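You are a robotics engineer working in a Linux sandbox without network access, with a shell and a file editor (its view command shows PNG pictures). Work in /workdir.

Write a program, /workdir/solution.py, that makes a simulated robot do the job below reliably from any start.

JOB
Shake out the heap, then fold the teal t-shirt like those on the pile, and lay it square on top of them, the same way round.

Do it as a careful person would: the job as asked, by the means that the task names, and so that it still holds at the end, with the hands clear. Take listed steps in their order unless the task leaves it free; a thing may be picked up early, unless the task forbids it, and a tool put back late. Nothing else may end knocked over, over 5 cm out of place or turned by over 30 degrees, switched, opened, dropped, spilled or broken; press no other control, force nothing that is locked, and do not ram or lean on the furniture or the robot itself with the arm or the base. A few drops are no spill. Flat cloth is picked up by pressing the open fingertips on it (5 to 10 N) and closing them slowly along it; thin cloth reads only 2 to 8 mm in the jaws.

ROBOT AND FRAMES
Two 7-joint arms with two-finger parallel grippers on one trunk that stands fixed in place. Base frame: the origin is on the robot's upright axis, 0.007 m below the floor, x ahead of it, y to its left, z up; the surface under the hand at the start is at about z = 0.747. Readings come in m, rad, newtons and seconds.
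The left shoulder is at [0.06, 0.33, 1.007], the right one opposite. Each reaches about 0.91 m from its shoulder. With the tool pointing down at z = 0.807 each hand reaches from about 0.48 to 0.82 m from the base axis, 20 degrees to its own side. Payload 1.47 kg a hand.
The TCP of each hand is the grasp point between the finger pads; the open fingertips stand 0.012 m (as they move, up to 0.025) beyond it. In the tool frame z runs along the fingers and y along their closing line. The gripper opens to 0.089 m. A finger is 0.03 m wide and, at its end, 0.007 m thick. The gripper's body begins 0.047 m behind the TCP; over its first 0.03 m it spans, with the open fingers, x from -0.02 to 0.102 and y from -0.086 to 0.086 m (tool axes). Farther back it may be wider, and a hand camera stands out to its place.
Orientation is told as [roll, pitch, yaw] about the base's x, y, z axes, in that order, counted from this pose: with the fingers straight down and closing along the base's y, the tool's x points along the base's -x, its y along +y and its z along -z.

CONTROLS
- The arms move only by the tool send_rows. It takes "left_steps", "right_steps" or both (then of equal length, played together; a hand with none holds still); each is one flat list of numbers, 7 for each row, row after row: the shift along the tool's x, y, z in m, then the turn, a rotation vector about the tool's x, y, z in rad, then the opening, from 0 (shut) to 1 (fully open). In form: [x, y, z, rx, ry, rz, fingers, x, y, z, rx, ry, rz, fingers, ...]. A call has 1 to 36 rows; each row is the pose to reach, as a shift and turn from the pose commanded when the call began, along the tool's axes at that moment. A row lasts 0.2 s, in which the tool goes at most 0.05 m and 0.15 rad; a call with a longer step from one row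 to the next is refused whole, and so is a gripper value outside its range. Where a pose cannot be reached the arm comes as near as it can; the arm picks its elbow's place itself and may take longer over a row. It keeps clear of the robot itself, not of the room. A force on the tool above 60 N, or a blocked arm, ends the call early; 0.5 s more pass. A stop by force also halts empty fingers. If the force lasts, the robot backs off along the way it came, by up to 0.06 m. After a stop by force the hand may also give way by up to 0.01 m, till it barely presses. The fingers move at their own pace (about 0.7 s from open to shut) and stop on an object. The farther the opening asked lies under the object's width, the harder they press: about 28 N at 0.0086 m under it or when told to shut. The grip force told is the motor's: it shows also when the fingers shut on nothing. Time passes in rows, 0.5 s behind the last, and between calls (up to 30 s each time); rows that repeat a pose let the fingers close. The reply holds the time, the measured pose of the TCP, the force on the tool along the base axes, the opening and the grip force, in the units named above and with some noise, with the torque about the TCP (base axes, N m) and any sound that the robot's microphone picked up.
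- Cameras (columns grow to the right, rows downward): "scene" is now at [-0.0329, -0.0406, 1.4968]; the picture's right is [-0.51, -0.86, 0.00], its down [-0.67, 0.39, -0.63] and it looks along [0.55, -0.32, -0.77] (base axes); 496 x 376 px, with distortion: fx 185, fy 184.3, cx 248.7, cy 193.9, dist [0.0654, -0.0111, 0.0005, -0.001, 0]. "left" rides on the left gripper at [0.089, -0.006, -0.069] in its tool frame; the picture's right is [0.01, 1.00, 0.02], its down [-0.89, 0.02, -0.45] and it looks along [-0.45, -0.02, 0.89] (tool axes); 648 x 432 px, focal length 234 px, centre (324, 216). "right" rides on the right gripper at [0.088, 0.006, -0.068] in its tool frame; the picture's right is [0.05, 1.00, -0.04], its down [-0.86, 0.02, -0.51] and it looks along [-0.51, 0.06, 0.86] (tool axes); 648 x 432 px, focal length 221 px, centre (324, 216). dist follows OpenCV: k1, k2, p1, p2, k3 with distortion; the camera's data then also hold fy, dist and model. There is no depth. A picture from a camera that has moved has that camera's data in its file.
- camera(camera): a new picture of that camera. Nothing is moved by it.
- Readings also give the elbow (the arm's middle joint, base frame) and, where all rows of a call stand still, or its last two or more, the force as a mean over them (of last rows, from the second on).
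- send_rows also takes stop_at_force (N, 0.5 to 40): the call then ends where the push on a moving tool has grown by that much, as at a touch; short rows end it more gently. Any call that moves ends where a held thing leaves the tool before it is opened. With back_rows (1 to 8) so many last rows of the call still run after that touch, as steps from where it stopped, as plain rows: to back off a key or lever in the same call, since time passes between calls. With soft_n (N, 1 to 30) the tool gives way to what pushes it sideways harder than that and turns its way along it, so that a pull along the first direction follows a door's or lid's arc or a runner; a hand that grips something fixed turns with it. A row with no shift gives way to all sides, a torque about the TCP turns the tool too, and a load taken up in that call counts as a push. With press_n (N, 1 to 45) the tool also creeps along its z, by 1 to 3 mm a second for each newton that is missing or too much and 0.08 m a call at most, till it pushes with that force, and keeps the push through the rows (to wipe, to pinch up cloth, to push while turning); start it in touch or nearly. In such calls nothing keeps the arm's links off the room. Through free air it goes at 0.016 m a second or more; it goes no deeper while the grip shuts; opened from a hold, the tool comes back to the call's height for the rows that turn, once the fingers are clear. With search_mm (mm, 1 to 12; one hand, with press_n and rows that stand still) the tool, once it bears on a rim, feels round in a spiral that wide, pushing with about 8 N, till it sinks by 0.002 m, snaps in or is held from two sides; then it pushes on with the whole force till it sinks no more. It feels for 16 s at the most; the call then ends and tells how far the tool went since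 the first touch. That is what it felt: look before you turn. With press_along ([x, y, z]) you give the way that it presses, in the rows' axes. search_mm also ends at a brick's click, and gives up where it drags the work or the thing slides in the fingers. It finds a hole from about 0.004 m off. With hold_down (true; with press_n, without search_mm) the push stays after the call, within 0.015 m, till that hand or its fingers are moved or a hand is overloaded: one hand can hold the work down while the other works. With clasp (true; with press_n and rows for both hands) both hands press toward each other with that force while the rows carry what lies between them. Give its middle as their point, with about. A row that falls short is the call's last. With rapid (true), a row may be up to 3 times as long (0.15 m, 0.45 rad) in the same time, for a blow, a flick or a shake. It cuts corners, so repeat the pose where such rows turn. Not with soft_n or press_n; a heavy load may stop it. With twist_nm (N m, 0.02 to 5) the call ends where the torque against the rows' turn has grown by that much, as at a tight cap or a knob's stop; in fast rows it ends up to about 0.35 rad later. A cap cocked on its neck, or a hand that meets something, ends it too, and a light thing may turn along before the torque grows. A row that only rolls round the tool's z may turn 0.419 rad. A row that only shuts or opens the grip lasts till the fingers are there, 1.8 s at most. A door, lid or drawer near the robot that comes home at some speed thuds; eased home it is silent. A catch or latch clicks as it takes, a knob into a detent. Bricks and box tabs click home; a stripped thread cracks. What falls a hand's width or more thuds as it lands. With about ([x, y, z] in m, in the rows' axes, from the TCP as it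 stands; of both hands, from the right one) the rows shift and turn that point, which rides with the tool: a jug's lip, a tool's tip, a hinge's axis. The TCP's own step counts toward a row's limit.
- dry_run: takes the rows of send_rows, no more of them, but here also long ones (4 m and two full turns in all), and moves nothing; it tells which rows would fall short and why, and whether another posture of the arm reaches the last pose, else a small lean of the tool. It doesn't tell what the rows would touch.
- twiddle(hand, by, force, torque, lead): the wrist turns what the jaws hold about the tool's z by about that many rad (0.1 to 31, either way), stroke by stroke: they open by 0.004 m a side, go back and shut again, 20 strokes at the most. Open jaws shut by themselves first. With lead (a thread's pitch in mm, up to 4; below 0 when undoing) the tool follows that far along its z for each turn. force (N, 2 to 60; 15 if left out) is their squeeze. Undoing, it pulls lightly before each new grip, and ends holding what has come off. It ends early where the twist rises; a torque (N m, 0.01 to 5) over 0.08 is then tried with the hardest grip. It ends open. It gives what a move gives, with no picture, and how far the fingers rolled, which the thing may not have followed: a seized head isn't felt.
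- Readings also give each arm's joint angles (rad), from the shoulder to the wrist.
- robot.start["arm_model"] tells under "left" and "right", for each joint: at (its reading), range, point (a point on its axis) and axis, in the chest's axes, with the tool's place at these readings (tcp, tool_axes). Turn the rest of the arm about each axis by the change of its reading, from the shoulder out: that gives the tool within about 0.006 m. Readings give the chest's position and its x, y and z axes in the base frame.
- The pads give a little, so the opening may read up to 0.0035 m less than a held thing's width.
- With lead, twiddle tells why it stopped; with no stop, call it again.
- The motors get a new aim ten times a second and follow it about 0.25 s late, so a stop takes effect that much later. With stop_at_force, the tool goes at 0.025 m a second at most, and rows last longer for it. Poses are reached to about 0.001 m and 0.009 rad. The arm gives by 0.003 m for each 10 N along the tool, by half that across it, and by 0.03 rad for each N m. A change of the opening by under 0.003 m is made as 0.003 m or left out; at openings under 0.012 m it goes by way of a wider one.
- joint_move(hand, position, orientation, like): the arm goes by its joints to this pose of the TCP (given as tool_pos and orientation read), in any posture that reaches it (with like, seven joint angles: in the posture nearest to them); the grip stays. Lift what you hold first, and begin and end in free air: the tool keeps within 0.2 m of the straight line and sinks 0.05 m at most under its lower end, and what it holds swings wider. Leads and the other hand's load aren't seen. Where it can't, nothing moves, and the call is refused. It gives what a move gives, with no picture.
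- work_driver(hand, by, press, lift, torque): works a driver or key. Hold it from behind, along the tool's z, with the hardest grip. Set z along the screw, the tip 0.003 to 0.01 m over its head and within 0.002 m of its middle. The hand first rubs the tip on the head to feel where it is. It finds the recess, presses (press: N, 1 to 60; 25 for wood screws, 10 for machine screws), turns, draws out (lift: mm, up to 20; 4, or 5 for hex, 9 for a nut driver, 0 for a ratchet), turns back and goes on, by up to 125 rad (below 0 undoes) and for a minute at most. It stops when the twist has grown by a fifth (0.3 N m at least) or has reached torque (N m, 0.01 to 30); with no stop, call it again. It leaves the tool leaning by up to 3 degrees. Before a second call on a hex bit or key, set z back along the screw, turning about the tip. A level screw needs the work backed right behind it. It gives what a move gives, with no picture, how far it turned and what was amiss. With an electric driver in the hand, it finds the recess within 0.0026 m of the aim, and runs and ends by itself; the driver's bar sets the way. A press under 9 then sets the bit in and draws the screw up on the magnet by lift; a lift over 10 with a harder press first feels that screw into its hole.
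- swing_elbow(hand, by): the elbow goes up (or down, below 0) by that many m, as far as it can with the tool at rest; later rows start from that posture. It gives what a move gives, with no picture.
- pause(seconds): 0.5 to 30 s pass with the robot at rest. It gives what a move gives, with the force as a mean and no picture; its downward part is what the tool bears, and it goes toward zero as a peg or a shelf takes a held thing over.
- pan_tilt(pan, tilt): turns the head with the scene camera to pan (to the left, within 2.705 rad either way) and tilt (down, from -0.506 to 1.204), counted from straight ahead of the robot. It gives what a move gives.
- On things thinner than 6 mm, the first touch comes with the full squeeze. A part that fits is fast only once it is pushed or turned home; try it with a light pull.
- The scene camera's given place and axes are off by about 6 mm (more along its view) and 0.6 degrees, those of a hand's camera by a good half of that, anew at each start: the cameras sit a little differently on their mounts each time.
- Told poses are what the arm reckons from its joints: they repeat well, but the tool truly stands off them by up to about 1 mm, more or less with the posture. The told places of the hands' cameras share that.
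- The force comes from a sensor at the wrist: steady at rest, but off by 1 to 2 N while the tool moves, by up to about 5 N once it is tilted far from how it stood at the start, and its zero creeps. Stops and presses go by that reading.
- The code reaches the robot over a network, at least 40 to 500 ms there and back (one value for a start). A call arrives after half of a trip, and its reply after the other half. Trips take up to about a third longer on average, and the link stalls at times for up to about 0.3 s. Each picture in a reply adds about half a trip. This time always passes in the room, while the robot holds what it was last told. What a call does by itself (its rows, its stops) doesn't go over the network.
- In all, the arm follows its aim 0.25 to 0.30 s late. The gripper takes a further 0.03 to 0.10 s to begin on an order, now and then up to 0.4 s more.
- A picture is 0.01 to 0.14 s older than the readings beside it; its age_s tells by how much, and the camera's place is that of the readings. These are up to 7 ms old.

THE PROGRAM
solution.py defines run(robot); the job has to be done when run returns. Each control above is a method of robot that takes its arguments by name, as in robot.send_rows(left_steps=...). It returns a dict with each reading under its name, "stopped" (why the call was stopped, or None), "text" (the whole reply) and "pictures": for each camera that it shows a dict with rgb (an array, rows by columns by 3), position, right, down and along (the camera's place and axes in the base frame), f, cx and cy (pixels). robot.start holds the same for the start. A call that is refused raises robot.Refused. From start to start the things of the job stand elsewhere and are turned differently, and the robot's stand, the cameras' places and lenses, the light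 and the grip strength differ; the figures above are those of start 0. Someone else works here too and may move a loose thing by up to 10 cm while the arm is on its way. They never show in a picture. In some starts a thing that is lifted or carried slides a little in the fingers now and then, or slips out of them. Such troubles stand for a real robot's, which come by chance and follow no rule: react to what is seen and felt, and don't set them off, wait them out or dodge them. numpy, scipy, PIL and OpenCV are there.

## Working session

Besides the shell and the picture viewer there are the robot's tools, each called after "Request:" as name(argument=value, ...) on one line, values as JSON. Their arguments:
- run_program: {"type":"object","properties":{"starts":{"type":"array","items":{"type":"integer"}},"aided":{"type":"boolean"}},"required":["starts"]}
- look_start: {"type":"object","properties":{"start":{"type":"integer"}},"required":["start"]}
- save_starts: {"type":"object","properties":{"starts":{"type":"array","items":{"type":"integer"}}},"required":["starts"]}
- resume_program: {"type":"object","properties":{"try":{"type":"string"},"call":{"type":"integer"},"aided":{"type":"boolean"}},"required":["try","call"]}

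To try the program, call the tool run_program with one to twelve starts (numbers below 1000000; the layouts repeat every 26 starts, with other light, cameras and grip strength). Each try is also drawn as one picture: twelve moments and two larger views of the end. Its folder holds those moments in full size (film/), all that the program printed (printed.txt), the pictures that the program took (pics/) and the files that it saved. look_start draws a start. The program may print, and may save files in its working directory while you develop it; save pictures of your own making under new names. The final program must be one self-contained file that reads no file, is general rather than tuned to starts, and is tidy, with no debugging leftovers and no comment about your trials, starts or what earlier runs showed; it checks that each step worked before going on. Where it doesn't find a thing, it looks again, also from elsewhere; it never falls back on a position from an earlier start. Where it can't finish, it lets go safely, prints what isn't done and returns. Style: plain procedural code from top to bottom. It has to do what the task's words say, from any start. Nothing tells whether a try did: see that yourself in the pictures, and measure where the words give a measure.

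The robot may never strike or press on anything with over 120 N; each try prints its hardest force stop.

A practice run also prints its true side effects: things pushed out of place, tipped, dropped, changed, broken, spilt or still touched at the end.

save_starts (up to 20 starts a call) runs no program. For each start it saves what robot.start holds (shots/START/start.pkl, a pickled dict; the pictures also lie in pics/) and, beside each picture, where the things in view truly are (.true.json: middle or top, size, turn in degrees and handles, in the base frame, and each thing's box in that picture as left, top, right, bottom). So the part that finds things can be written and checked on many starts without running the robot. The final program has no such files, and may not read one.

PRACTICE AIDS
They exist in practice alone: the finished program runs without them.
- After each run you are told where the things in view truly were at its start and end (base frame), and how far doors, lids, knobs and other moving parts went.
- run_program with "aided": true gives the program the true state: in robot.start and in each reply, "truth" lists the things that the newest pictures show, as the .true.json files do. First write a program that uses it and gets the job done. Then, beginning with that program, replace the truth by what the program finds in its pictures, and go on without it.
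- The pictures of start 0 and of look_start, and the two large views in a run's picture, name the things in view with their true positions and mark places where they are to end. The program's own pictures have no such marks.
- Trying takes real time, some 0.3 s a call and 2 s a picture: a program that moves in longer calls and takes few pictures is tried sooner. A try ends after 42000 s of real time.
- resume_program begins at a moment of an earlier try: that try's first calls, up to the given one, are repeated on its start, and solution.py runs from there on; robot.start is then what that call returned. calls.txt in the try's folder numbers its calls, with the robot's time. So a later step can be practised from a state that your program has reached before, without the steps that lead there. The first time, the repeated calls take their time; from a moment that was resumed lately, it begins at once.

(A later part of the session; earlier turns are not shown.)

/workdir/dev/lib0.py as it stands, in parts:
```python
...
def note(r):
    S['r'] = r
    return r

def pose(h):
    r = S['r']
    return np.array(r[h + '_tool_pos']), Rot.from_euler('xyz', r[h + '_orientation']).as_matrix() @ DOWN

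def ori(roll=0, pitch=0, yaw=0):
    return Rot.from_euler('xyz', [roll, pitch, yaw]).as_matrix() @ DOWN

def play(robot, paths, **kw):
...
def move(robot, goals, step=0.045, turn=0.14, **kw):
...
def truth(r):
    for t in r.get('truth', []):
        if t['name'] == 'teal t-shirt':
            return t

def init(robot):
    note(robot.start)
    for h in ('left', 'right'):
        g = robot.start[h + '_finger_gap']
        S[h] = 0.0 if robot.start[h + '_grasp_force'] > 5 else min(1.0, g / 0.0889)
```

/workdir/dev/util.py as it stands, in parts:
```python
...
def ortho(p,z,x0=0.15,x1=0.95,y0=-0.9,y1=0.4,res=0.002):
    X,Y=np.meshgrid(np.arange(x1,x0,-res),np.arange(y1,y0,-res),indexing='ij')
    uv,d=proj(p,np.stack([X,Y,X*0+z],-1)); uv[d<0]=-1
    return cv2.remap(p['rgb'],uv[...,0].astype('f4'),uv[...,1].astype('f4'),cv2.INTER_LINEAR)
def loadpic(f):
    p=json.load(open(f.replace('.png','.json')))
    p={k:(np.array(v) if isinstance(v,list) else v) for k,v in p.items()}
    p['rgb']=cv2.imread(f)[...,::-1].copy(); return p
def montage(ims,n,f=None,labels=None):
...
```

```bash
cd /workdir; ls runs/003_start0 runs/003_start0/*/; cat runs/003_start0/calls.txt | cut -c1-200; grep -v -e chest -e head -e torque -e elbow runs/003_start0/printed.txt | cut -c1-250 | head -90; grep -o '[0-9]*\.[0-9]\{8,\}$' runs/003_start0/printed.txt
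```

```text
runs/003_start0:
calls.txt
film
film.png
pics
printed.txt
solution.py

runs/003_start0/film/:
00_0s.png
01_0s.png
02_8s.png
03_8s.png
04_8s.png
05_17s.png
06_17s.png
07_22s.png
08_22s.png
09_22s.png
10_22s.png
11_22s.png

runs/003_start0/pics/:
000_left.json
000_left.png
000_right.json
000_right.png
000_scene.json
000_scene.png
008_left.json
008_left.png
009_right.json
009_right.png
010_scene.json
010_scene.png
1 2.5 s send_rows
2 8.2 s send_rows
3 11.0 s send_rows
4 17.1 s send_rows
5 21.1 s send_rows
6 21.2 s camera
7 21.5 s camera
8 21.7 s camera
[{'name': 'teal t-shirt', 'centre': [0.484, -0.367, 0.778], 'corners': [[0.371, -0.377, 0.757], [0.5, -0.469, 0.765], [0.566, -0.339, 0.765], [0.509, -0.252, 0.764]], 'top_z': 0.85, 'own_corners': [[0.507, -0.301, 0.759], [0.437, -0.35, 0.761], [0.48
t: 2.5
left_tool_pos: [0.45, 0.0992, 1.0502]
left_orientation: [0.0, 0.002, 0.0]
left_ft_force: [0.1, 0.2, -0.2]
left_finger_gap: 0.0889
left_grasp_force: 0.0
left_joint angles: [0.625, -0.089, -0.087, 1.901, -0.007, 1.332, -2.601]
right_tool_pos: [0.4838, -0.3686, 0.9202]
right_orientation: [0.0, -0.002, -0.002]
right_ft_force: [0.2, 0.2, 0.3]
right_finger_gap: 0.0619
right_grasp_force: 0.2
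right_joint angles: [-1.011, -0.147, 0.897, 2.281, 0.14, 0.955, 2.943]
left joints allow a turn about the tool's z of: [0.349, -5.585]
right joints allow a turn about the tool's z of: [0.698, -5.934]
t: 8.2
left_tool_pos: [0.4501, 0.0994, 1.0501]
left_orientation: [0.0, 0.002, 0.0]
left_ft_force: [0.3, 0.2, -0.2]
left_finger_gap: 0.0889
left_grasp_force: 0.1
left_joint angles: [0.625, -0.089, -0.087, 1.901, -0.007, 1.33, -2.601]
right_tool_pos: [0.4842, -0.3667, 0.8002]
right_orientation: [0.002, 0.0, 0.0]
right_ft_force: [0.2, 0.2, 2.3]
right_finger_gap: 0.0619
right_grasp_force: 0.1
right_joint angles: [-0.201, 0.15, 0.112, 2.405, -0.026, 0.59, 3.074]
right joints allow a turn about the tool's z of: [0.0, -6.283]
t: 11.0
left_tool_pos: [0.45, 0.0994, 1.0502]
left_orientation: [0.0, 0.002, 0.0]
left_ft_force: [0.1, 0.2, -0.2]
left_mean force: [0.12, 0.24, -0.16]
left_finger_gap: 0.0889
left_grasp_force: 0.0
left_joint angles: [0.625, -0.089, -0.087, 1.901, -0.007, 1.33, -2.601]
right_tool_pos: [0.4842, -0.3669, 0.8012]
right_orientation: [0.004, 0.0, -0.002]
right_ft_force: [0.5, -0.8, 3.1]
right_mean force: [0.3, -0.33, 2.69]
right_finger_gap: 0.0108
right_grasp_force: 26.7
right_joint angles: [-0.201, 0.148, 0.112, 2.403, -0.023, 0.592, 3.072]
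right joints allow a turn about the tool's z of: [0.0, -6.283]
t: 17.1
left_tool_pos: [0.4501, 0.0993, 1.0501]
left_orientation: [0.0, 0.002, 0.0]
left_ft_force: [0.2, -0.2, -0.1]
left_finger_gap: 0.0889
left_grasp_force: 0.0
left_joint angles: [0.625, -0.089, -0.087, 1.901, -0.007, 1.33, -2.601]
right_tool_pos: [0.4991, -0.3486, 1.2959]
right_orientation: [0.005, 0.0, -0.002]
right_ft_force: [-0.3, 0.1, -0.4]
right_finger_gap: 0.0104
right_grasp_force: 25.6
right_joint angles: [0.312, 0.529, -1.3, 0.403, 0.819, 2.407, 2.862]
right hand out of reach, approached as far as the arm can: row 12 (row 12: the arm is stretched; short by 0.011 m and 0.0 rad)
right joints allow a turn about the tool's z of: [0.175, -6.109]
t: 21.1
left_tool_pos: [0.489, 0.0611, 1.051]
left_orientation: [-0.232, -0.887, -1.084]
left_ft_force: [1.0, -0.1, 1.5]
left_finger_gap: 0.0889
left_grasp_force: 0.0
left_joint angles: [2.314, -2.018, -0.932, 2.22, -1.482, 1.429, -3.065]
left hand out of reach, approached as far as the arm can: row 12 (row 12: joint 2, 7 at its end (1 is at the shoulder); short by 0.005 m and 0.122 rad)
right_tool_pos: [0.4993, -0.3481, 1.2959]
right_orientation: [0.005, 0.0, 0.0]
right_ft_force: [0.3, 0.3, -0.2]
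right_finger_gap: 0.0104
right_grasp_force: 25.4
right_joint angles: [0.288, 0.529, -1.258, 0.382, 0.808, 2.41, 2.875]
left joints allow a turn about the tool's z of: [0.0, -6.109]
taken ['stopped', 'text', 'taken', 'truth', 'pictures'] {'name': 'teal t-shirt', 'centre': [0.503, -0.348, 1.199], 'corners': [[0.41, -0.313, 1.173], [0.516, -0.423, 1.135], [0.598, -0.361, 1.095], [0.553, -0.272, 1.152]], 'top_z': 1.307, 'own_corner
taken ['stopped', 'text', 'taken', 'truth', 'pictures'] {'name': 'teal t-shirt', 'centre': [0.503, -0.348, 1.199], 'corners': [[0.41, -0.313, 1.174], [0.516, -0.422, 1.135], [0.598, -0.361, 1.095], [0.553, -0.272, 1.152]], 'top_z': 1.307, 'own_corner
taken ['stopped', 'text', 'taken', 'truth', 'pictures'] {'name': 'teal t-shirt', 'centre': [0.503, -0.348, 1.199], 'corners': [[0.41, -0.313, 1.174], [0.516, -0.422, 1.135], [0.598, -0.362, 1.095], [0.553, -0.272, 1.152]], 'top_z': 1.307, 'own_corner
1.5111491680145264
29.825995206832886
80.61850357055664
184.44704008102417
236.68531918525696
239.2185573577881
242.9523811340332
246.55719757080078
```

View /workdir/runs/003_start0/film.png

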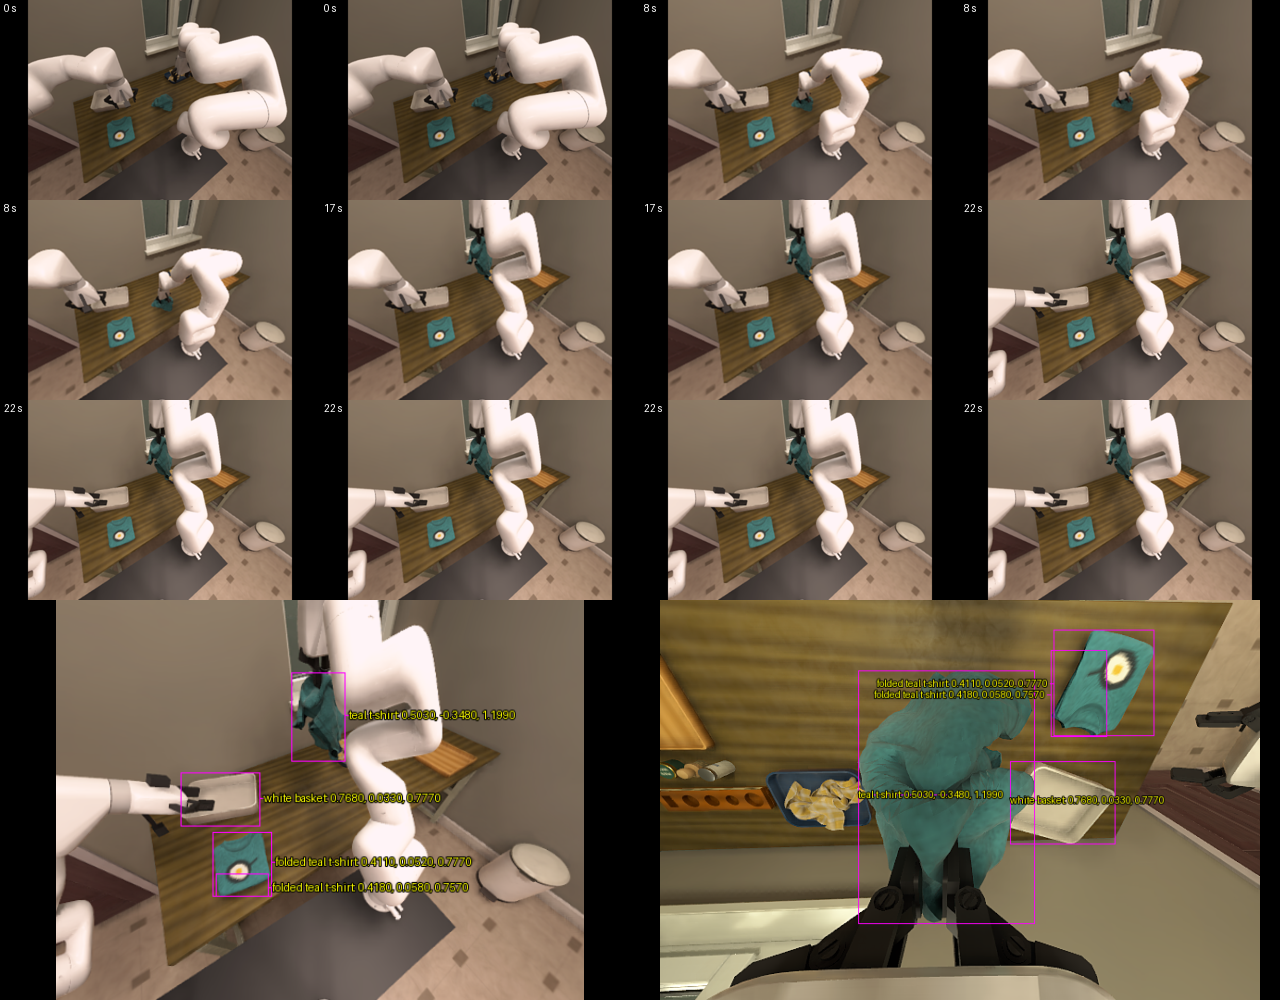

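```bash
cd /workdir; cat > dev/a.py <<'E'
from util import *
ims=[loadpic('runs/003_start0/pics/008_left.png')['rgb']]
for s in (2,8,5):
    S=pickle.load(open(f'shots/{s}/start.pkl','rb'))
    T=[t for t in json.load(open(f'shots/{s}/pics/000_scene.true.json'))['things'] if 'folded' in t['name']][0]
    c=T['centre']
    im=ortho(S['pictures']['left'],T['top_z']-.003,c[0]-.15,c[0]+.15,c[1]-.16,c[1]+.16,.0005)
    for q in T['corners']+[c]:
        cv2.circle(im,(int((c[1]+.16-q[1])/.0005),int((c[0]+.15-q[0])/.0005)),3,(255,0,0),-1)
    ims.append(im)
montage(ims,2,'view/a.png')
E
python3 dev/a.py
```

```text
(no output)
```

View /workdir/view/a.png

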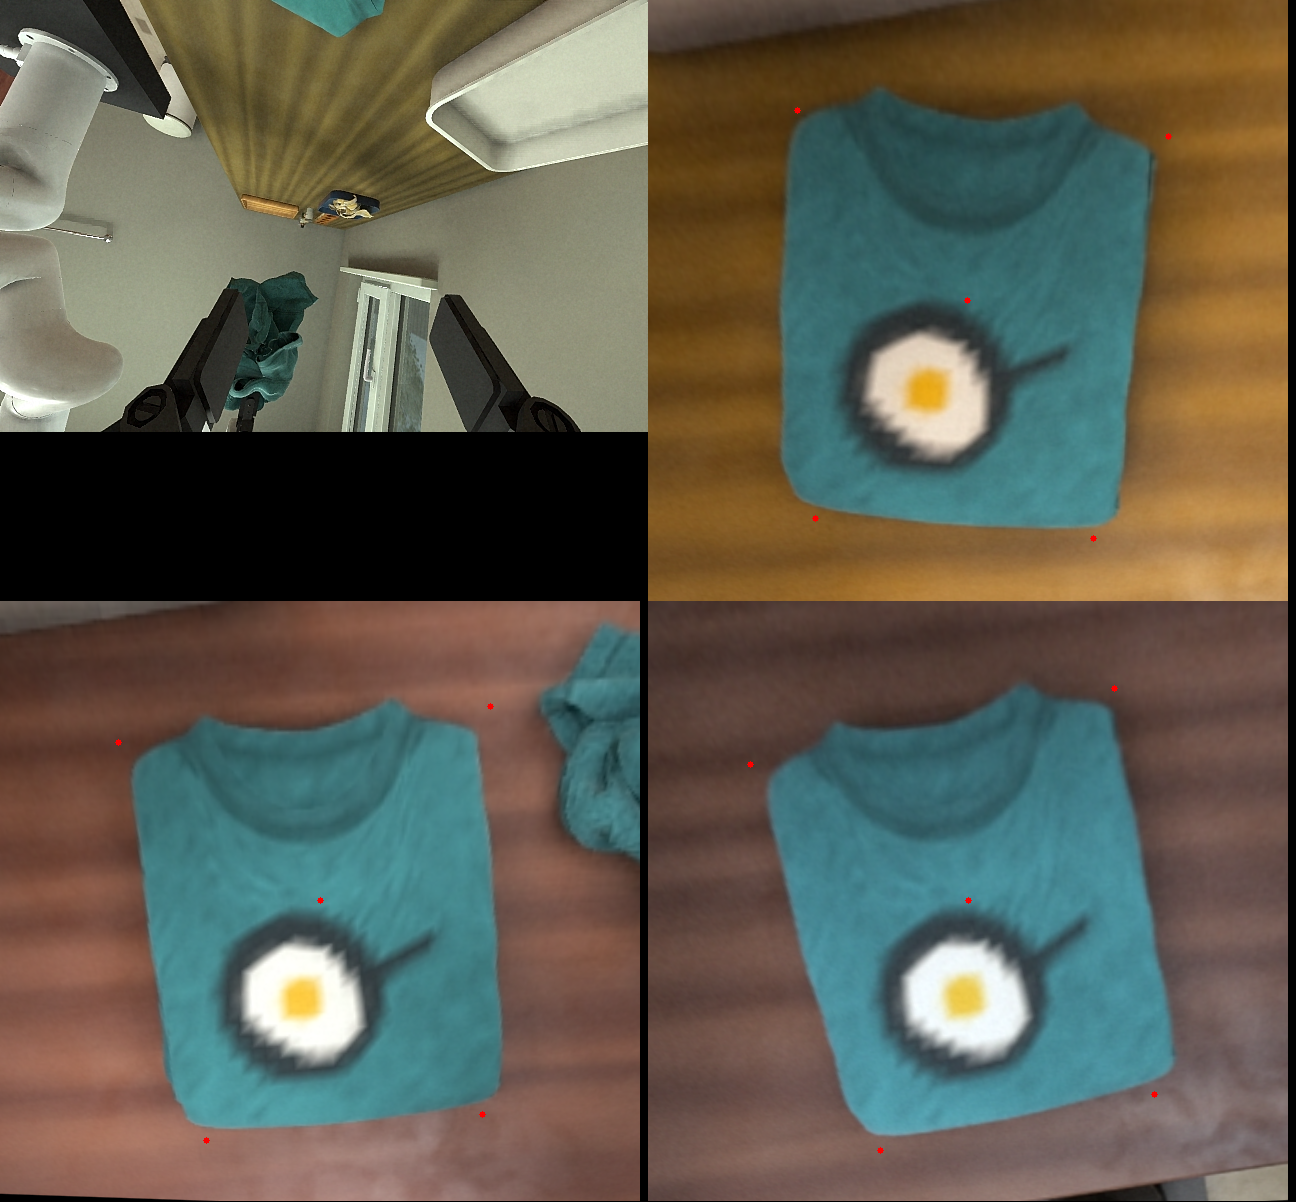

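```bash
cd /workdir; cat > dev/e2.py <<'E'

SH = {'left': np.array([0.06, 0.33, 1.007]), 'right': np.array([0.06, -0.33, 1.007])}
def lean(h, p, tilt, spin=0.0):
    d = np.array(p[:2]) - SH[h][:2]
    a = np.arctan2(d[1], d[0])
    return Rot.from_euler('z', a).as_matrix() @ Rot.from_euler('y', -tilt).as_matrix() @ ori(yaw=np.pi + spin)

def run(robot):
    import os
    init(robot)
    t0 = time.time()
    print('began', time.ctime(), os.getcwd())
    def log(s):
        r = S['r']
        print(s, 't', r['t'], 'real %.0f' % (time.time() - t0), r['right_tool_pos'], r['right_ft_force'], r['right_finger_gap'], r['right_joint angles'], [l for l in r['text'].split('\n') if 'reach' in l])
    T = truth(robot.start)
    move(robot, {'right': (None, ori(yaw=1.5), 1), 'left': ([0.4, 0.2, 1.1], ori(yaw=1.5), 1)})
    p = [0.5, -0.45, 1.25]
    move(robot, {'right': (p, ori(0, 0.25, np.pi), 1), 'left': ([0.4, 0.2, 1.1], ori(yaw=2.7), 1)})
    log('view')
    robot.camera(camera='right')
    robot.camera(camera='scene')
    zt = [t for t in robot.start['truth'] if 'folded' in t['name']][0]['top_z'] - 0.041
    p = np.array([0.40, -0.62, zt + 0.04])
    move(robot, {'right': (p, ori(yaw=np.pi), 1)})
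    for g in (1, 0.75, 0.5, 0.25, 0):
        move(robot, {'right': (p, None, g)})
        move(robot, {'right': (p - [0, 0, 0.04], None, g)}, stop_at_force=3)
        log('touch')
        move(robot, {'right': (None, None, g)}, press_n=7)
        log('press %.2f zt %.4f' % (g, zt))
        move(robot, {'right': (p, None, g)})
    for x in (0.35, 0.3, 0.25):
        move(robot, {'right': ([x, -0.45, zt + 0.06], ori(yaw=np.pi), 0.5)})
        log('near')
    move(robot, {'right': ([0.35, -0.45, zt + 0.2], ori(yaw=np.pi), 0.5)})
    c = np.array(T['centre'])
    q = max(np.array(T['corners']), key=lambda q: np.linalg.norm((q - c)[:2]))
    d = (q - c)[:2] / np.linalg.norm((q - c)[:2])
    yaw = (np.arctan2(d[1], d[0]) + np.pi / 2 - np.pi / 2) % np.pi + np.pi / 2
    q = q[:2] - 0.015 * d
    move(robot, {'right': ([*q, zt + 0.2], ori(yaw=yaw), 0.5)})
    log('above')
    move(robot, {'right': ([*q, zt + 0.035], None, 0.5)})
    log('down')
    a = pose('right')
    play(robot, {'right': [(*a, g) for g in (0.5, 0.4, 0.3, 0.2, 0.1, 0)]}, press_n=7)
    log('pinch')
    p = np.array([0.55, -0.42, 1.38])
    move(robot, {'right': (p, lean('right', p, 0.8), 0)})
    log('lift')
    print(truth(robot.camera(camera='scene')))
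    a = pose('right')
    play(robot, {'right': [(a[0] + [0, 0, z], a[1], 0) for z in (-.14, -.14, 0, 0, -.14, -.14, 0, 0, -.14, -.14, 0)]}, rapid=True)
    log('shake')
    print(truth(robot.camera(camera='scene')))
    e = np.array([0.42, -0.8, zt + 0.05])
    move(robot, {'right': (e, lean('right', e, 0.0), 0)})
    log('lay')
    move(robot, {'right': (None, None, 0.6)})
    log('open')
    move(robot, {'right': ([0.5, -0.55, 1.15], ori(0, 0.25, np.pi), 1)})
    log('view')
    print(truth(robot.camera(camera='right')))
    for k in range(3):
        note(robot.pause(seconds=1))
        log('pause')
E
cat dev/lib0.py dev/e2.py > solution.py
```

```text
(no output)
```

Request:
run_program(starts=[0,1,2,4,8,9], aided=true)

```text
start 0: the program ran to its end; ended at 70 s after 43 calls; force stops 0; side effects: none; picture: runs/004_start0/film.png
truly, at the start (base frame, m): teal t-shirt middle [0.484, -0.367, 0.778], its own corners (two of the hem, then the upper outer ends) [[0.507, -0.301, 0.759], [0.437, -0.35, 0.761], [0.484, -0.356, 0.748], [0.517, -0.287, 0.748]], the middle of its top edge [0.487, -0.34, 0.758], 18% lying open; folded teal t-shirt middle [0.411, 0.052, 0.777]; folded teal t-shirt middle [0.418, 0.058, 0.757]
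truly, at the end (base frame, m): teal t-shirt middle [0.462, -0.696, 0.766], its own corners (two of the hem, then the upper outer ends) [[0.509, -0.658, 0.803], [0.472, -0.592, 0.749], [0.514, -0.575, 0.748], [0.463, -0.753, 0.773]], the middle of its top edge [0.511, -0.679, 0.792], 29% lying open; folded teal t-shirt middle [0.411, 0.052, 0.777]; folded teal t-shirt middle [0.418, 0.058, 0.757]
, 0.4, -0.3] 0.0439 [-0.531, -0.602, -0.047, 3.084, -0.051, 0.656, -0.525] []
above t 42.0 real 27 [0.5043, -0.2671, 0.9467] [0.3, -0.2, 0.3] 0.0439 [-0.267, -0.049, 0.4, 2.152, 0.024, 1.038, 0.332] []
down t 43.5 real 31 [0.5061, -0.2669, 0.7831] [-0.6, -0.1, 1.3] 0.0439 [-0.269, 0.283, 0.4, 2.309, -0.194, 0.583, 0.49] []
pinch t 47.1 real 79 [0.5073, -0.2677, 0.778] [-1.4, -1.3, 7.3] 0.004 [-0.258, 0.295, 0.387, 2.313, -0.215, 0.562, 0.51] []
lift t 51.4 real 122 [0.5519, -0.4207, 1.3758] [-0.1, -0.4, -0.5] 0.004 [-0.34, -0.257, 0.115, 1.471, 0.063, 1.136, -0.042] []
{'name': 'teal t-shirt', 'centre': [0.593, -0.429, 1.162], 'corners': [[0.522, -0.395, 1.067], [0.542, -0.473, 1.001], [0.671, -0.479, 1.072], [0.643, -0.359, 1.198]], 'top_z': 1.38, 'own_corners': [[0.623, -0.358, 1.127], [0.563, -0.473, 0.963], [0.589, -0.442, 0.974], [0.563, -0.388, 1.323]], 'lies_open': 0.11, 'neck': [0.631, -0.383, 1.16]}
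shake t 55.8 real 162 [0.5529, -0.4215, 1.3744] [-0.1, 0.6, -0.6] 0.004 [-0.375, -0.26, 0.141, 1.48, 0.079, 1.126, -0.051] []
{'name': 'teal t-shirt', 'centre': [0.588, -0.43, 1.159], 'corners': [[0.529, -0.469, 0.998], [0.66, -0.484, 1.066], [0.638, -0.364, 1.192], [0.531, -0.376, 1.079]], 'top_z': 1.378, 'own_corners': [[0.624, -0.368, 1.123], [0.549, -0.472, 0.959], [0.575, -0.44, 0.967], [0.564, -0.389, 1.32]], 'lies_open': 0.11, 'neck': [0.633, -0.391, 1.155]}
lay t 60.0 real 209 [0.4217, -0.7989, 0.7974] [-0.4, -0.3, 1.1] 0.004 [-0.744, 0.62, -0.202, 1.7, 0.164, 0.838, -0.106] []
open t 62.1 real 224 [0.4194, -0.7985, 0.7981] [-0.5, 0.5, 0.3] 0.0529 [-0.74, 0.614, -0.208, 1.705, 0.161, 0.84, -0.098] []
view t 64.8 real 233 [0.4995, -0.5501, 1.1507] [0.4, 0.1, 0.0] 0.0889 [-0.494, -0.117, -0.024, 1.71, 0.12, 1.326, -0.531] []
{'name': 'teal t-shirt', 'centre': [0.462, -0.696, 0.766], 'corners': [[0.383, -0.827, 0.79], [0.513, -0.828, 0.76], [0.549, -0.565, 0.749], [0.394, -0.583, 0.77]], 'top_z': 0.805, 'own_corners': [[0.509, -0.658, 0.803], [0.472, -0.592, 0.749], [0.514, -0.575, 0.748], [0.463, -0.753, 0.773]], 'lies_open': 0.29, 'neck': [0.511, -0.679, 0.792]}
pause t 66.8 real 235 [0.4995, -0.5505, 1.1498] [-0.3, -0.2, 0.3] 0.0889 [-0.494, -0.115, -0.026, 1.712, 0.124, 1.325, -0.543] []
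pause t 68.4 real 236 [0.4995, -0.5505, 1.1498] [-0.2, -0.2, 0.1] 0.0889 [-0.494, -0.115, -0.026, 1.712, 0.124, 1.325, -0.543] []
pause t 70.1 real 237 [0.4995, -0.5505, 1.1498] [-0.5, -0.2, 0.3] 0.0889 [-0.494, -0.115, -0.026, 1.712, 0.124, 1.325, -0.543] []

start 1: the program ran to its end; ended at 66 s after 43 calls; force stops 0; side effects: none; picture: runs/004_start1/film.png
truly, at the start (base frame, m): teal t-shirt middle [0.458, -0.329, 0.783], its own corners (two of the hem, then the upper outer ends) [[0.451, -0.254, 0.749], [0.445, -0.296, 0.749], [0.455, -0.374, 0.749], [0.514, -0.23, 0.749]], the middle of its top edge [0.512, -0.347, 0.749], 20% lying open; folded teal t-shirt middle [0.511, 0.082, 0.778]; folded teal t-shirt middle [0.509, 0.09, 0.758]
truly, at the end (base frame, m): teal t-shirt middle [0.468, -0.683, 0.769], its own corners (two of the hem, then the upper outer ends) [[0.532, -0.643, 0.786], [0.485, -0.582, 0.749], [0.512, -0.543, 0.749], [0.452, -0.774, 0.789]], the middle of its top edge [0.495, -0.724, 0.758], 24% lying open; folded teal t-shirt middle [0.511, 0.082, 0.778]; folded teal t-shirt middle [0.509, 0.09, 0.758]
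1, 0.6, -0.2] 0.0443 [-0.712, -0.604, 0.206, 3.081, 0.194, 0.661, -0.695] []
above t 40.0 real 27 [0.4655, -0.222, 0.9467] [-0.2, 0.2, -0.1] 0.0443 [-0.548, -0.202, 0.771, 2.257, 0.162, 1.035, 0.206] []
down t 41.5 real 30 [0.4658, -0.2209, 0.7813] [-0.1, 0.4, 0.2] 0.0446 [-0.534, 0.264, 0.771, 2.421, -0.351, 0.559, 0.593] []
pinch t 44.5 real 62 [0.4667, -0.2213, 0.7759] [0.6, -0.5, 6.0] 0.0036 [-0.517, 0.281, 0.749, 2.419, -0.38, 0.545, 0.614] []
lift t 48.2 real 103 [0.5502, -0.4219, 1.3764] [0.1, 0.7, -0.5] 0.0036 [-0.691, -0.29, 0.365, 1.478, 0.202, 1.138, -0.12] []
{'name': 'teal t-shirt', 'centre': [0.593, -0.438, 1.168], 'corners': [[0.517, -0.426, 1.043], [0.545, -0.481, 0.981], [0.673, -0.495, 1.044], [0.631, -0.367, 1.31]], 'top_z': 1.388, 'own_corners': [[0.636, -0.404, 1.13], [0.561, -0.475, 0.959], [0.564, -0.443, 0.974], [0.56, -0.407, 1.327]], 'lies_open': 0.11, 'neck': [0.645, -0.403, 1.165]}
shake t 51.7 real 137 [0.5498, -0.4231, 1.3752] [0.1, 0.1, -0.6] 0.0036 [-0.682, -0.286, 0.358, 1.478, 0.199, 1.141, -0.119] []
{'name': 'teal t-shirt', 'centre': [0.584, -0.43, 1.167], 'corners': [[0.513, -0.39, 1.072], [0.517, -0.459, 1.036], [0.657, -0.485, 1.032], [0.628, -0.369, 1.306]], 'top_z': 1.388, 'own_corners': [[0.618, -0.387, 1.127], [0.547, -0.461, 0.957], [0.554, -0.409, 0.97], [0.555, -0.406, 1.328]], 'lies_open': 0.11, 'neck': [0.646, -0.413, 1.163]}
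lay t 56.5 real 195 [0.4244, -0.7985, 0.7994] [-0.3, 0.3, 0.0] 0.0036 [-0.951, 0.606, 0.049, 1.7, -0.033, 0.831, 0.021] []
open t 58.6 real 210 [0.4232, -0.7977, 0.799] [0.0, 0.3, 0.1] 0.0536 [-0.951, 0.604, 0.047, 1.705, -0.033, 0.829, 0.028] []
view t 61.2 real 224 [0.4995, -0.5501, 1.1492] [0.0, 0.3, -0.7] 0.0886 [-0.787, -0.117, 0.244, 1.709, 0.157, 1.333, -0.565] []
{'name': 'teal t-shirt', 'centre': [0.468, -0.683, 0.769], 'corners': [[0.417, -0.828, 0.786], [0.448, -0.84, 0.772], [0.541, -0.537, 0.768], [0.52, -0.525, 0.759]], 'top_z': 0.816, 'own_corners': [[0.532, -0.643, 0.786], [0.485, -0.582, 0.749], [0.512, -0.543, 0.749], [0.452, -0.774, 0.789]], 'lies_open': 0.24, 'neck': [0.495, -0.724, 0.758]}
pause t 63.0 real 226 [0.4993, -0.5503, 1.1499] [-0.1, 0.5, 0.1] 0.0889 [-0.787, -0.115, 0.244, 1.707, 0.159, 1.335, -0.564] []
pause t 64.6 real 227 [0.4993, -0.5503, 1.1499] [-0.1, 0.4, 0.1] 0.0889 [-0.787, -0.115, 0.244, 1.707, 0.159, 1.335, -0.564] []
pause t 66.2 real 228 [0.4993, -0.5503, 1.1499] [-0.1, 0.5, 0.0] 0.0889 [-0.787, -0.115, 0.244, 1.707, 0.159, 1.335, -0.564] []

start 2: the program ran to its end; ended at 74 s after 43 calls; force stops 0; side effects: none; picture: runs/004_start2/film.png
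truly, at the start (base frame, m): teal t-shirt middle [0.56, -0.277, 0.763], its own corners (two of the hem, then the upper outer ends) [[0.611, -0.294, 0.736], [0.56, -0.287, 0.775], [0.63, -0.228, 0.736], [0.541, -0.358, 0.736]], the middle of its top edge [0.541, -0.251, 0.737], 19% lying open; folded teal t-shirt middle [0.492, 0.071, 0.765]; folded teal t-shirt middle [0.498, 0.077, 0.745]; white basket middle [0.776, 0.144, 0.765], turned -80.0 degrees
truly, at the end (base frame, m): teal t-shirt middle [0.467, -0.69, 0.754], its own corners (two of the hem, then the upper outer ends) [[0.482, -0.731, 0.738], [0.572, -0.616, 0.737], [0.494, -0.537, 0.736], [0.436, -0.766, 0.736]], the middle of its top edge [0.42, -0.693, 0.742], 32% lying open; folded teal t-shirt middle [0.492, 0.071, 0.765]; folded teal t-shirt middle [0.498, 0.077, 0.745]
 [0.25, -0.4497, 0.7934] [0.0, -0.4, -0.1] 0.044 [-0.661, -0.529, 0.145, 3.096, 0.138, 0.572, -0.649] []
above t 42.6 real 28 [0.561, -0.373, 0.9345] [0.1, -0.3, -0.1] 0.044 [-0.524, 0.152, 0.457, 1.97, -0.072, 1.031, -0.038] []
down t 44.3 real 35 [0.5604, -0.3726, 0.7705] [-0.1, -0.3, 1.6] 0.044 [-0.483, 0.452, 0.401, 2.11, -0.283, 0.628, 0.106] []
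pinch t 52.0 real 157 [0.5617, -0.3717, 0.7689] [-0.2, 1.8, 6.9] 0.0088 [-0.476, 0.457, 0.396, 2.108, -0.288, 0.621, 0.113] []
lift t 55.7 real 198 [0.5509, -0.4206, 1.376] [0.3, 0.0, 0.1] 0.004 [-0.623, -0.281, 0.321, 1.478, 0.175, 1.136, -0.105] []
{'name': 'teal t-shirt', 'centre': [0.582, -0.417, 1.195], 'corners': [[0.496, -0.44, 1.229], [0.595, -0.49, 1.224], [0.653, -0.382, 1.081], [0.582, -0.32, 1.089]], 'top_z': 1.385, 'own_corners': [[0.595, -0.47, 1.222], [0.643, -0.376, 1.06], [0.58, -0.404, 0.983], [0.584, -0.482, 1.25]], 'lies_open': 0.12, 'neck': [0.557, -0.472, 1.121]}
shake t 60.1 real 236 [0.5521, -0.4196, 1.3746] [0.4, 0.1, -0.5] 0.004 [-0.621, -0.283, 0.321, 1.485, 0.173, 1.127, -0.105] []
{'name': 'teal t-shirt', 'centre': [0.58, -0.418, 1.192], 'corners': [[0.495, -0.448, 1.226], [0.603, -0.484, 1.219], [0.647, -0.387, 1.125], [0.565, -0.328, 1.086]], 'top_z': 1.384, 'own_corners': [[0.599, -0.465, 1.219], [0.634, -0.377, 1.054], [0.572, -0.411, 0.975], [0.578, -0.479, 1.245]], 'lies_open': 0.11, 'neck': [0.549, -0.468, 1.116]}
lay t 65.2 real 276 [0.4192, -0.8007, 0.7856] [0.1, 0.0, 0.3] 0.004 [-0.913, 0.63, -0.007, 1.703, 0.0, 0.808, 0.002] []
open t 66.5 real 284 [0.4187, -0.8007, 0.7859] [0.1, -0.4, 0.2] 0.0536 [-0.913, 0.628, -0.007, 1.703, 0.0, 0.81, 0.0] []
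view t 69.2 real 292 [0.4994, -0.5503, 1.1496] [0.4, -0.2, -0.3] 0.0884 [-0.73, -0.119, 0.192, 1.712, 0.15, 1.328, -0.559] []
{'name': 'teal t-shirt', 'centre': [0.467, -0.69, 0.754], 'corners': [[0.398, -0.814, 0.743], [0.473, -0.832, 0.753], [0.575, -0.608, 0.742], [0.408, -0.553, 0.738]], 'top_z': 0.808, 'own_corners': [[0.482, -0.731, 0.738], [0.572, -0.616, 0.737], [0.494, -0.537, 0.736], [0.436, -0.766, 0.736]], 'lies_open': 0.32, 'neck': [0.42, -0.693, 0.742]}
pause t 71.1 real 293 [0.499, -0.55, 1.1503] [0.1, -0.1, 0.2] 0.0884 [-0.73, -0.119, 0.192, 1.712, 0.152, 1.33, -0.559] []
pause t 72.7 real 294 [0.499, -0.55, 1.1504] [0.0, -0.2, 0.0] 0.0884 [-0.73, -0.119, 0.192, 1.712, 0.152, 1.33, -0.559] []
pause t 74.4 real 295 [0.499, -0.55, 1.1504] [0.1, 0.0, 0.0] 0.0884 [-0.73, -0.119, 0.192, 1.712, 0.152, 1.33, -0.559] []

start 4: the program ran to its end; ended at 88 s after 43 calls; force stops 0; side effects: none; picture: runs/004_start4/film.png
truly, at the start (base frame, m): teal t-shirt middle [0.652, -0.338, 0.765], its own corners (two of the hem, then the upper outer ends) [[0.636, -0.271, 0.735], [0.642, -0.326, 0.734], [0.562, -0.396, 0.734], [0.714, -0.272, 0.734]], the middle of its top edge [0.655, -0.433, 0.735], 20% lying open; folded teal t-shirt middle [0.506, -0.102, 0.763]; folded teal t-shirt middle [0.514, -0.102, 0.743]
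truly, at the end (base frame, m): teal t-shirt middle [0.514, -0.626, 0.756], its own corners (two of the hem, then the upper outer ends) [[0.489, -0.486, 0.736], [0.534, -0.63, 0.738], [0.445, -0.793, 0.68], [0.582, -0.572, 0.734]], the middle of its top edge [0.479, -0.68, 0.734], 27% lying open
0.4, -0.3] 0.0449 [-0.389, -0.524, -0.26, 3.093, -0.237, 0.569, -0.412] []
above t 53.5 real 34 [0.5643, -0.3956, 0.9312] [0.2, -0.6, -0.1] 0.0449 [-0.176, 0.162, 0.049, 1.948, -0.01, 1.035, 0.871] []
down t 55.3 real 39 [0.5637, -0.3963, 0.7678] [0.3, 0.1, 0.2] 0.0449 [-0.161, 0.438, 0.031, 2.091, -0.026, 0.613, 0.881] []
pinch t 61.5 real 93 [0.5656, -0.3962, 0.7598] [-0.6, 0.5, 7.8] 0.0023 [-0.164, 0.459, 0.033, 2.091, -0.021, 0.586, 0.869] []
lift t 65.5 real 123 [0.5527, -0.4179, 1.3747] [-0.4, -0.3, -0.4] 0.0023 [-0.049, -0.257, -0.091, 1.473, -0.058, 1.134, 0.035] []
{'name': 'teal t-shirt', 'centre': [0.583, -0.43, 1.108], 'corners': [[0.557, -0.519, 1.098], [0.626, -0.512, 0.991], [0.622, -0.339, 0.981], [0.504, -0.395, 0.927]], 'top_z': 1.38, 'own_corners': [[0.527, -0.395, 0.91], [0.593, -0.495, 1.061], [0.574, -0.422, 1.36], [0.617, -0.472, 0.92]], 'lies_open': 0.13, 'neck': [0.555, -0.488, 1.138]}
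shake t 70.7 real 163 [0.5531, -0.4174, 1.3742] [-0.7, -0.4, 0.0] 0.0023 [-0.058, -0.258, -0.084, 1.48, -0.056, 1.127, 0.037] []
{'name': 'teal t-shirt', 'centre': [0.589, -0.42, 1.104], 'corners': [[0.568, -0.494, 1.089], [0.634, -0.493, 0.97], [0.633, -0.333, 0.978], [0.515, -0.374, 0.92]], 'top_z': 1.379, 'own_corners': [[0.538, -0.375, 0.901], [0.611, -0.473, 1.053], [0.575, -0.422, 1.359], [0.632, -0.455, 0.911]], 'lies_open': 0.12, 'neck': [0.555, -0.465, 1.131]}
lay t 75.8 real 200 [0.4185, -0.801, 0.781] [-0.7, 0.0, -0.1] 0.0023 [-0.55, 0.689, -0.44, 1.696, 0.375, 0.84, -0.237] []
open t 78.2 real 215 [0.4187, -0.801, 0.783] [-0.1, -0.4, 0.3] 0.0541 [-0.546, 0.686, -0.443, 1.696, 0.37, 0.841, -0.234] []
view t 81.4 real 232 [0.4999, -0.5505, 1.1509] [-0.3, -0.7, 0.1] 0.0888 [-0.201, -0.113, -0.293, 1.7, 0.084, 1.333, -0.499] []
{'name': 'teal t-shirt', 'centre': [0.514, -0.626, 0.756], 'corners': [[0.427, -0.795, 0.691], [0.466, -0.786, 0.738], [0.577, -0.493, 0.739], [0.473, -0.489, 0.738]], 'top_z': 0.809, 'own_corners': [[0.489, -0.486, 0.736], [0.534, -0.63, 0.738], [0.445, -0.793, 0.68], [0.582, -0.572, 0.734]], 'lies_open': 0.27, 'neck': [0.479, -0.68, 0.734]}
pause t 84.1 real 235 [0.5003, -0.55, 1.1509] [-0.4, -0.4, 0.7] 0.0888 [-0.201, -0.112, -0.293, 1.698, 0.086, 1.335, -0.499] []
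pause t 86.2 real 236 [0.5003, -0.55, 1.1509] [-0.4, -0.5, 0.5] 0.0888 [-0.201, -0.112, -0.293, 1.698, 0.086, 1.335, -0.499] []
pause t 88.2 real 237 [0.5003, -0.55, 1.151] [-0.3, -0.5, 0.6] 0.0888 [-0.201, -0.112, -0.293, 1.698, 0.086, 1.335, -0.499] []

start 8: the program ran to its end; ended at 79 s after 43 calls; force stops 0; side effects: none; picture: runs/004_start8/film.png
truly, at the start (base frame, m): teal t-shirt middle [0.513, -0.286, 0.763], its own corners (two of the hem, then the upper outer ends) [[0.467, -0.309, 0.733], [0.514, -0.278, 0.746], [0.437, -0.356, 0.732], [0.595, -0.217, 0.732]], the middle of its top edge [0.531, -0.381, 0.733], 21% lying open; folded teal t-shirt middle [0.449, -0.048, 0.761]; folded teal t-shirt middle [0.454, -0.041, 0.741]; white basket middle [0.731, 0.144, 0.761], turned -81.0 degrees
truly, at the end (base frame, m): teal t-shirt middle [0.468, -0.629, 0.754], its own corners (two of the hem, then the upper outer ends) [[0.505, -0.572, 0.759], [0.495, -0.503, 0.733], [0.532, -0.492, 0.735], [0.416, -0.79, 0.736]], the middle of its top edge [0.552, -0.657, 0.736], 26% lying open; folded teal t-shirt middle [0.449, -0.048, 0.761]; folded teal t-shirt middle [0.454, -0.041, 0.741]
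0.1, -0.3] 0.0439 [-0.524, -0.508, -0.054, 3.098, -0.059, 0.553, -0.52] []
above t 47.6 real 31 [0.6082, -0.2164, 0.932] [-0.1, 0.2, -0.2] 0.0439 [-0.148, 0.349, 0.407, 1.723, -0.152, 1.096, 1.239] []
down t 50.1 real 38 [0.6088, -0.216, 0.7663] [-0.4, 0.2, -0.2] 0.0439 [-0.112, 0.607, 0.347, 1.857, -0.295, 0.723, 1.332] []
pinch t 53.8 real 70 [0.6099, -0.215, 0.7585] [-1.4, -0.5, 6.9] 0.0031 [-0.098, 0.625, 0.333, 1.854, -0.307, 0.709, 1.344] []
lift t 57.6 real 125 [0.5516, -0.4237, 1.3746] [-0.2, -0.6, -2.1] 0.0031 [-0.22, -0.257, 0.021, 1.475, 0.019, 1.133, -0.012] []
{'name': 'teal t-shirt', 'centre': [0.571, -0.431, 1.087], 'corners': [[0.498, -0.397, 0.915], [0.582, -0.517, 0.968], [0.63, -0.452, 0.995], [0.595, -0.356, 1.015]], 'top_z': 1.367, 'own_corners': [[0.59, -0.406, 1.029], [0.516, -0.429, 0.867], [0.601, -0.418, 0.884], [0.57, -0.429, 1.347]], 'lies_open': 0.11, 'neck': [0.606, -0.488, 1.11]}
shake t 62.5 real 193 [0.5525, -0.4241, 1.374] [-0.5, -0.4, -1.8] 0.0031 [-0.23, -0.257, 0.03, 1.482, 0.023, 1.126, -0.012] []
{'name': 'teal t-shirt', 'centre': [0.569, -0.428, 1.084], 'corners': [[0.505, -0.373, 0.952], [0.58, -0.511, 0.932], [0.619, -0.496, 1.064], [0.594, -0.354, 1.014]], 'top_z': 1.365, 'own_corners': [[0.574, -0.406, 1.025], [0.518, -0.423, 0.864], [0.583, -0.416, 0.879], [0.571, -0.428, 1.345]], 'lies_open': 0.11, 'neck': [0.61, -0.482, 1.106]}
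lay t 67.2 real 258 [0.4213, -0.8005, 0.7796] [0.2, 0.1, -0.5] 0.0029 [-0.661, 0.667, -0.3, 1.696, 0.25, 0.817, -0.157] []
open t 69.4 real 275 [0.4203, -0.8005, 0.7822] [-0.1, 0.2, -0.5] 0.0533 [-0.661, 0.66, -0.302, 1.7, 0.25, 0.817, -0.159] []
view t 72.5 real 283 [0.4991, -0.5512, 1.1498] [-0.3, -0.6, -1.1] 0.0889 [-0.382, -0.113, -0.134, 1.707, 0.117, 1.33, -0.534] []
{'name': 'teal t-shirt', 'centre': [0.468, -0.629, 0.754], 'corners': [[0.411, -0.806, 0.748], [0.425, -0.804, 0.741], [0.54, -0.499, 0.744], [0.417, -0.499, 0.733]], 'top_z': 0.809, 'own_corners': [[0.505, -0.572, 0.759], [0.495, -0.503, 0.733], [0.532, -0.492, 0.735], [0.416, -0.79, 0.736]], 'lies_open': 0.26, 'neck': [0.552, -0.657, 0.736]}
pause t 74.8 real 285 [0.4993, -0.5509, 1.15] [-0.6, 0.1, -0.5] 0.0889 [-0.382, -0.113, -0.134, 1.707, 0.119, 1.33, -0.532] []
pause t 76.6 real 286 [0.4993, -0.5509, 1.15] [-0.5, 0.1, -0.7] 0.0889 [-0.382, -0.113, -0.134, 1.707, 0.119, 1.33, -0.532] []
pause t 78.5 real 287 [0.4993, -0.5509, 1.15] [-0.4, 0.0, -0.7] 0.0889 [-0.382, -0.113, -0.134, 1.707, 0.119, 1.33, -0.532] []

start 9: the program ran to its end; ended at 75 s after 43 calls; force stops 0; side effects: none; picture: runs/004_start9/film.png
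truly, at the start (base frame, m): teal t-shirt middle [0.408, -0.383, 0.769], its own corners (two of the hem, then the upper outer ends) [[0.447, -0.421, 0.738], [0.404, -0.385, 0.756], [0.506, -0.34, 0.738], [0.359, -0.435, 0.738]], the middle of its top edge [0.425, -0.281, 0.739], 19% lying open; folded teal t-shirt middle [0.426, -0.05, 0.767]; folded teal t-shirt middle [0.426, -0.042, 0.747]; white basket middle [0.774, 0.001, 0.767], turned -78.0 degrees
truly, at the end (base frame, m): teal t-shirt middle [0.484, -0.625, 0.756], its own corners (two of the hem, then the upper outer ends) [[0.493, -0.495, 0.74], [0.512, -0.573, 0.755], [0.389, -0.79, 0.749], [0.556, -0.5, 0.738]], the middle of its top edge [0.482, -0.698, 0.738], 30% lying open; folded teal t-shirt middle [0.426, -0.05, 0.767]; folded teal t-shirt middle [0.426, -0.042, 0.747]
501, -0.45, 0.7958] [-0.8, 0.3, 0.4] 0.0439 [-0.712, -0.548, 0.218, 3.094, 0.211, 0.59, -0.7] []
above t 45.0 real 44 [0.507, -0.3434, 0.9366] [-0.6, -0.2, 0.7] 0.0439 [-0.833, -0.054, 0.792, 2.175, 0.045, 1.007, 1.124] []
down t 46.8 real 49 [0.5063, -0.3424, 0.771] [-0.2, -0.1, 0.5] 0.0439 [-0.73, 0.365, 0.681, 2.318, -0.421, 0.581, 1.464] []
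pinch t 50.4 real 83 [0.5073, -0.3427, 0.7638] [-1.5, -1.0, 6.3] 0.0027 [-0.712, 0.382, 0.658, 2.32, -0.447, 0.555, 1.482] []
lift t 54.2 real 112 [0.551, -0.4197, 1.3774] [-0.7, -0.1, -0.9] 0.0027 [-0.607, -0.278, 0.311, 1.471, 0.168, 1.14, -0.096] []
{'name': 'teal t-shirt', 'centre': [0.572, -0.416, 1.08], 'corners': [[0.51, -0.463, 0.984], [0.587, -0.485, 1.073], [0.644, -0.391, 0.895], [0.537, -0.349, 0.944]], 'top_z': 1.369, 'own_corners': [[0.55, -0.404, 0.87], [0.601, -0.421, 1.017], [0.565, -0.423, 1.354], [0.628, -0.404, 0.89]], 'lies_open': 0.1, 'neck': [0.553, -0.46, 1.116]}
shake t 58.0 real 137 [0.5505, -0.4215, 1.3756] [-0.2, -0.3, -1.3] 0.0027 [-0.63, -0.279, 0.325, 1.477, 0.176, 1.141, -0.106] []
{'name': 'teal t-shirt', 'centre': [0.56, -0.422, 1.078], 'corners': [[0.48, -0.438, 0.941], [0.564, -0.491, 1.07], [0.617, -0.397, 0.971], [0.522, -0.364, 0.94]], 'top_z': 1.369, 'own_corners': [[0.531, -0.419, 0.863], [0.593, -0.423, 1.015], [0.565, -0.423, 1.354], [0.597, -0.414, 0.885]], 'lies_open': 0.1, 'neck': [0.529, -0.463, 1.116]}
lay t 63.2 real 177 [0.4221, -0.8, 0.7889] [-0.1, 0.1, 0.1] 0.0027 [-0.918, 0.627, 0.003, 1.7, -0.003, 0.813, 0.007] []
open t 65.4 real 196 [0.422, -0.7999, 0.7878] [-0.2, -0.3, 0.6] 0.0537 [-0.918, 0.628, 0.003, 1.7, -0.003, 0.812, 0.007] []
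view t 69.0 real 206 [0.4988, -0.5506, 1.1494] [-0.5, -0.3, 0.3] 0.0884 [-0.74, -0.119, 0.197, 1.714, 0.159, 1.33, -0.562] []
{'name': 'teal t-shirt', 'centre': [0.484, -0.625, 0.756], 'corners': [[0.366, -0.8, 0.744], [0.48, -0.786, 0.746], [0.581, -0.486, 0.741], [0.462, -0.489, 0.764]], 'top_z': 0.811, 'own_corners': [[0.493, -0.495, 0.74], [0.512, -0.573, 0.755], [0.389, -0.79, 0.749], [0.556, -0.5, 0.738]], 'lies_open': 0.3, 'neck': [0.482, -0.698, 0.738]}
pause t 71.2 real 207 [0.4988, -0.5505, 1.1496] [-0.2, -0.4, 0.1] 0.0884 [-0.74, -0.119, 0.197, 1.714, 0.159, 1.33, -0.56] []
pause t 73.0 real 209 [0.4988, -0.5506, 1.1496] [-0.2, -0.1, 0.1] 0.0884 [-0.74, -0.119, 0.197, 1.714, 0.159, 1.33, -0.56] []
pause t 74.8 real 210 [0.4988, -0.5506, 1.1496] [0.0, -0.3, 0.3] 0.0884 [-0.74, -0.119, 0.197, 1.714, 0.159, 1.33, -0.56] []
```

```bash
cd /workdir; grep began runs/004*/printed.txt; grep -h -e ^press -e ^near runs/004_start0/printed.txt runs/004_start4/printed.txt | cut -c1-110; cat > dev/a.py <<'E'
from util import *
ims=[]
for s in (0,1,2,4,8,9):
    f=sorted(glob.glob(f'runs/004_start{s}/pics/*_right.png'))
    ims.append(loadpic(f[1])['rgb'])
for s in (0,4,8):
    f=sorted(glob.glob(f'runs/004_start{s}/pics/*_right.png'))
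    ims.append(loadpic(f[2])['rgb'])
for s in (0,4,8):
    f=sorted(glob.glob(f'runs/004_start{s}/pics/*_scene.png'))
    ims.append(loadpic(f[-1])['rgb'])
montage(ims,3,'view/a.png')
E
python3 dev/a.py
```

```text
runs/004_start0/printed.txt:began Mon Jan  4 11:09:20 2027 /workdir/runs/004_start0
runs/004_start1/printed.txt:began Mon Jan  4 11:09:16 2027 /workdir/runs/004_start1
runs/004_start2/printed.txt:began Mon Jan  4 11:09:25 2027 /workdir/runs/004_start2
runs/004_start4/printed.txt:began Mon Jan  4 11:09:32 2027 /workdir/runs/004_start4
runs/004_start8/printed.txt:began Mon Jan  4 11:09:08 2027 /workdir/runs/004_start8
runs/004_start9/printed.txt:began Mon Jan  4 11:09:08 2027 /workdir/runs/004_start9
press 1.00 zt 0.7470 t 13.7 real 9 [0.4001, -0.6197, 0.7593] [-1.4, 1.2, 5.2] 0.0889 [-0.635, 0.309, -0.068, 2
press 0.75 zt 0.7470 t 18.3 real 12 [0.4, -0.6205, 0.7664] [-1.8, 1.3, 6.3] 0.0677 [-0.634, 0.291, -0.072, 2.3
press 0.50 zt 0.7470 t 23.4 real 15 [0.4, -0.6207, 0.7708] [-1.3, 1.1, 4.7] 0.0443 [-0.63, 0.281, -0.075, 2.33
press 0.25 zt 0.7470 t 27.8 real 18 [0.3996, -0.6203, 0.7725] [-1.6, 1.1, 4.7] 0.0223 [-0.628, 0.276, -0.077, 
press 0.00 zt 0.7470 t 32.8 real 21 [0.4003, -0.6205, 0.7715] [0.2, 0.0, 4.1] 0.0 [-0.625, 0.278, -0.079, 2.33
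near t 35.4 real 23 [0.351, -0.4502, 0.8072] [-0.3, -0.2, 0.1] 0.0439 [-0.435, -0.204, 0.047, 2.793, 0.019, 0.
near t 36.5 real 24 [0.2996, -0.4494, 0.8061] [-0.7, 0.3, 0.6] 0.0439 [-0.463, -0.379, 0.0, 2.946, 0.003, 0.57
near t 37.6 real 24 [0.2498, -0.4506, 0.8081] [-0.4, 0.4, -0.3] 0.0439 [-0.531, -0.602, -0.047, 3.084, -0.051,
press 1.00 zt 0.7320 t 16.5 real 10 [0.3996, -0.6202, 0.7289] [0.1, -0.1, 0.0] 0.0888 [-0.447, 0.408, -0.241, 
press 0.75 zt 0.7320 t 23.2 real 14 [0.3996, -0.6201, 0.7286] [0.0, -0.1, -0.1] 0.0667 [-0.447, 0.408, -0.239,
press 0.50 zt 0.7320 t 29.9 real 18 [0.4, -0.6204, 0.7292] [0.0, -0.2, -0.1] 0.0449 [-0.447, 0.408, -0.239, 2.
press 0.25 zt 0.7320 t 36.5 real 22 [0.4003, -0.6204, 0.7286] [0.1, -0.2, 0.1] 0.0221 [-0.449, 0.41, -0.237, 2
press 0.00 zt 0.7320 t 43.0 real 27 [0.399, -0.6202, 0.7295] [0.0, -0.3, 0.1] 0.0 [-0.45, 0.405, -0.237, 2.325
near t 46.2 real 29 [0.3502, -0.4499, 0.7911] [0.0, -0.3, 0.0] 0.0449 [-0.202, -0.148, -0.202, 2.801, -0.065, 
near t 47.7 real 30 [0.3003, -0.4497, 0.7925] [0.0, -0.4, 0.1] 0.0449 [-0.272, -0.321, -0.23, 2.951, -0.147, 0
near t 49.1 real 31 [0.2501, -0.4503, 0.7917] [0.0, -0.4, -0.3] 0.0449 [-0.389, -0.524, -0.26, 3.093, -0.237, 
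```

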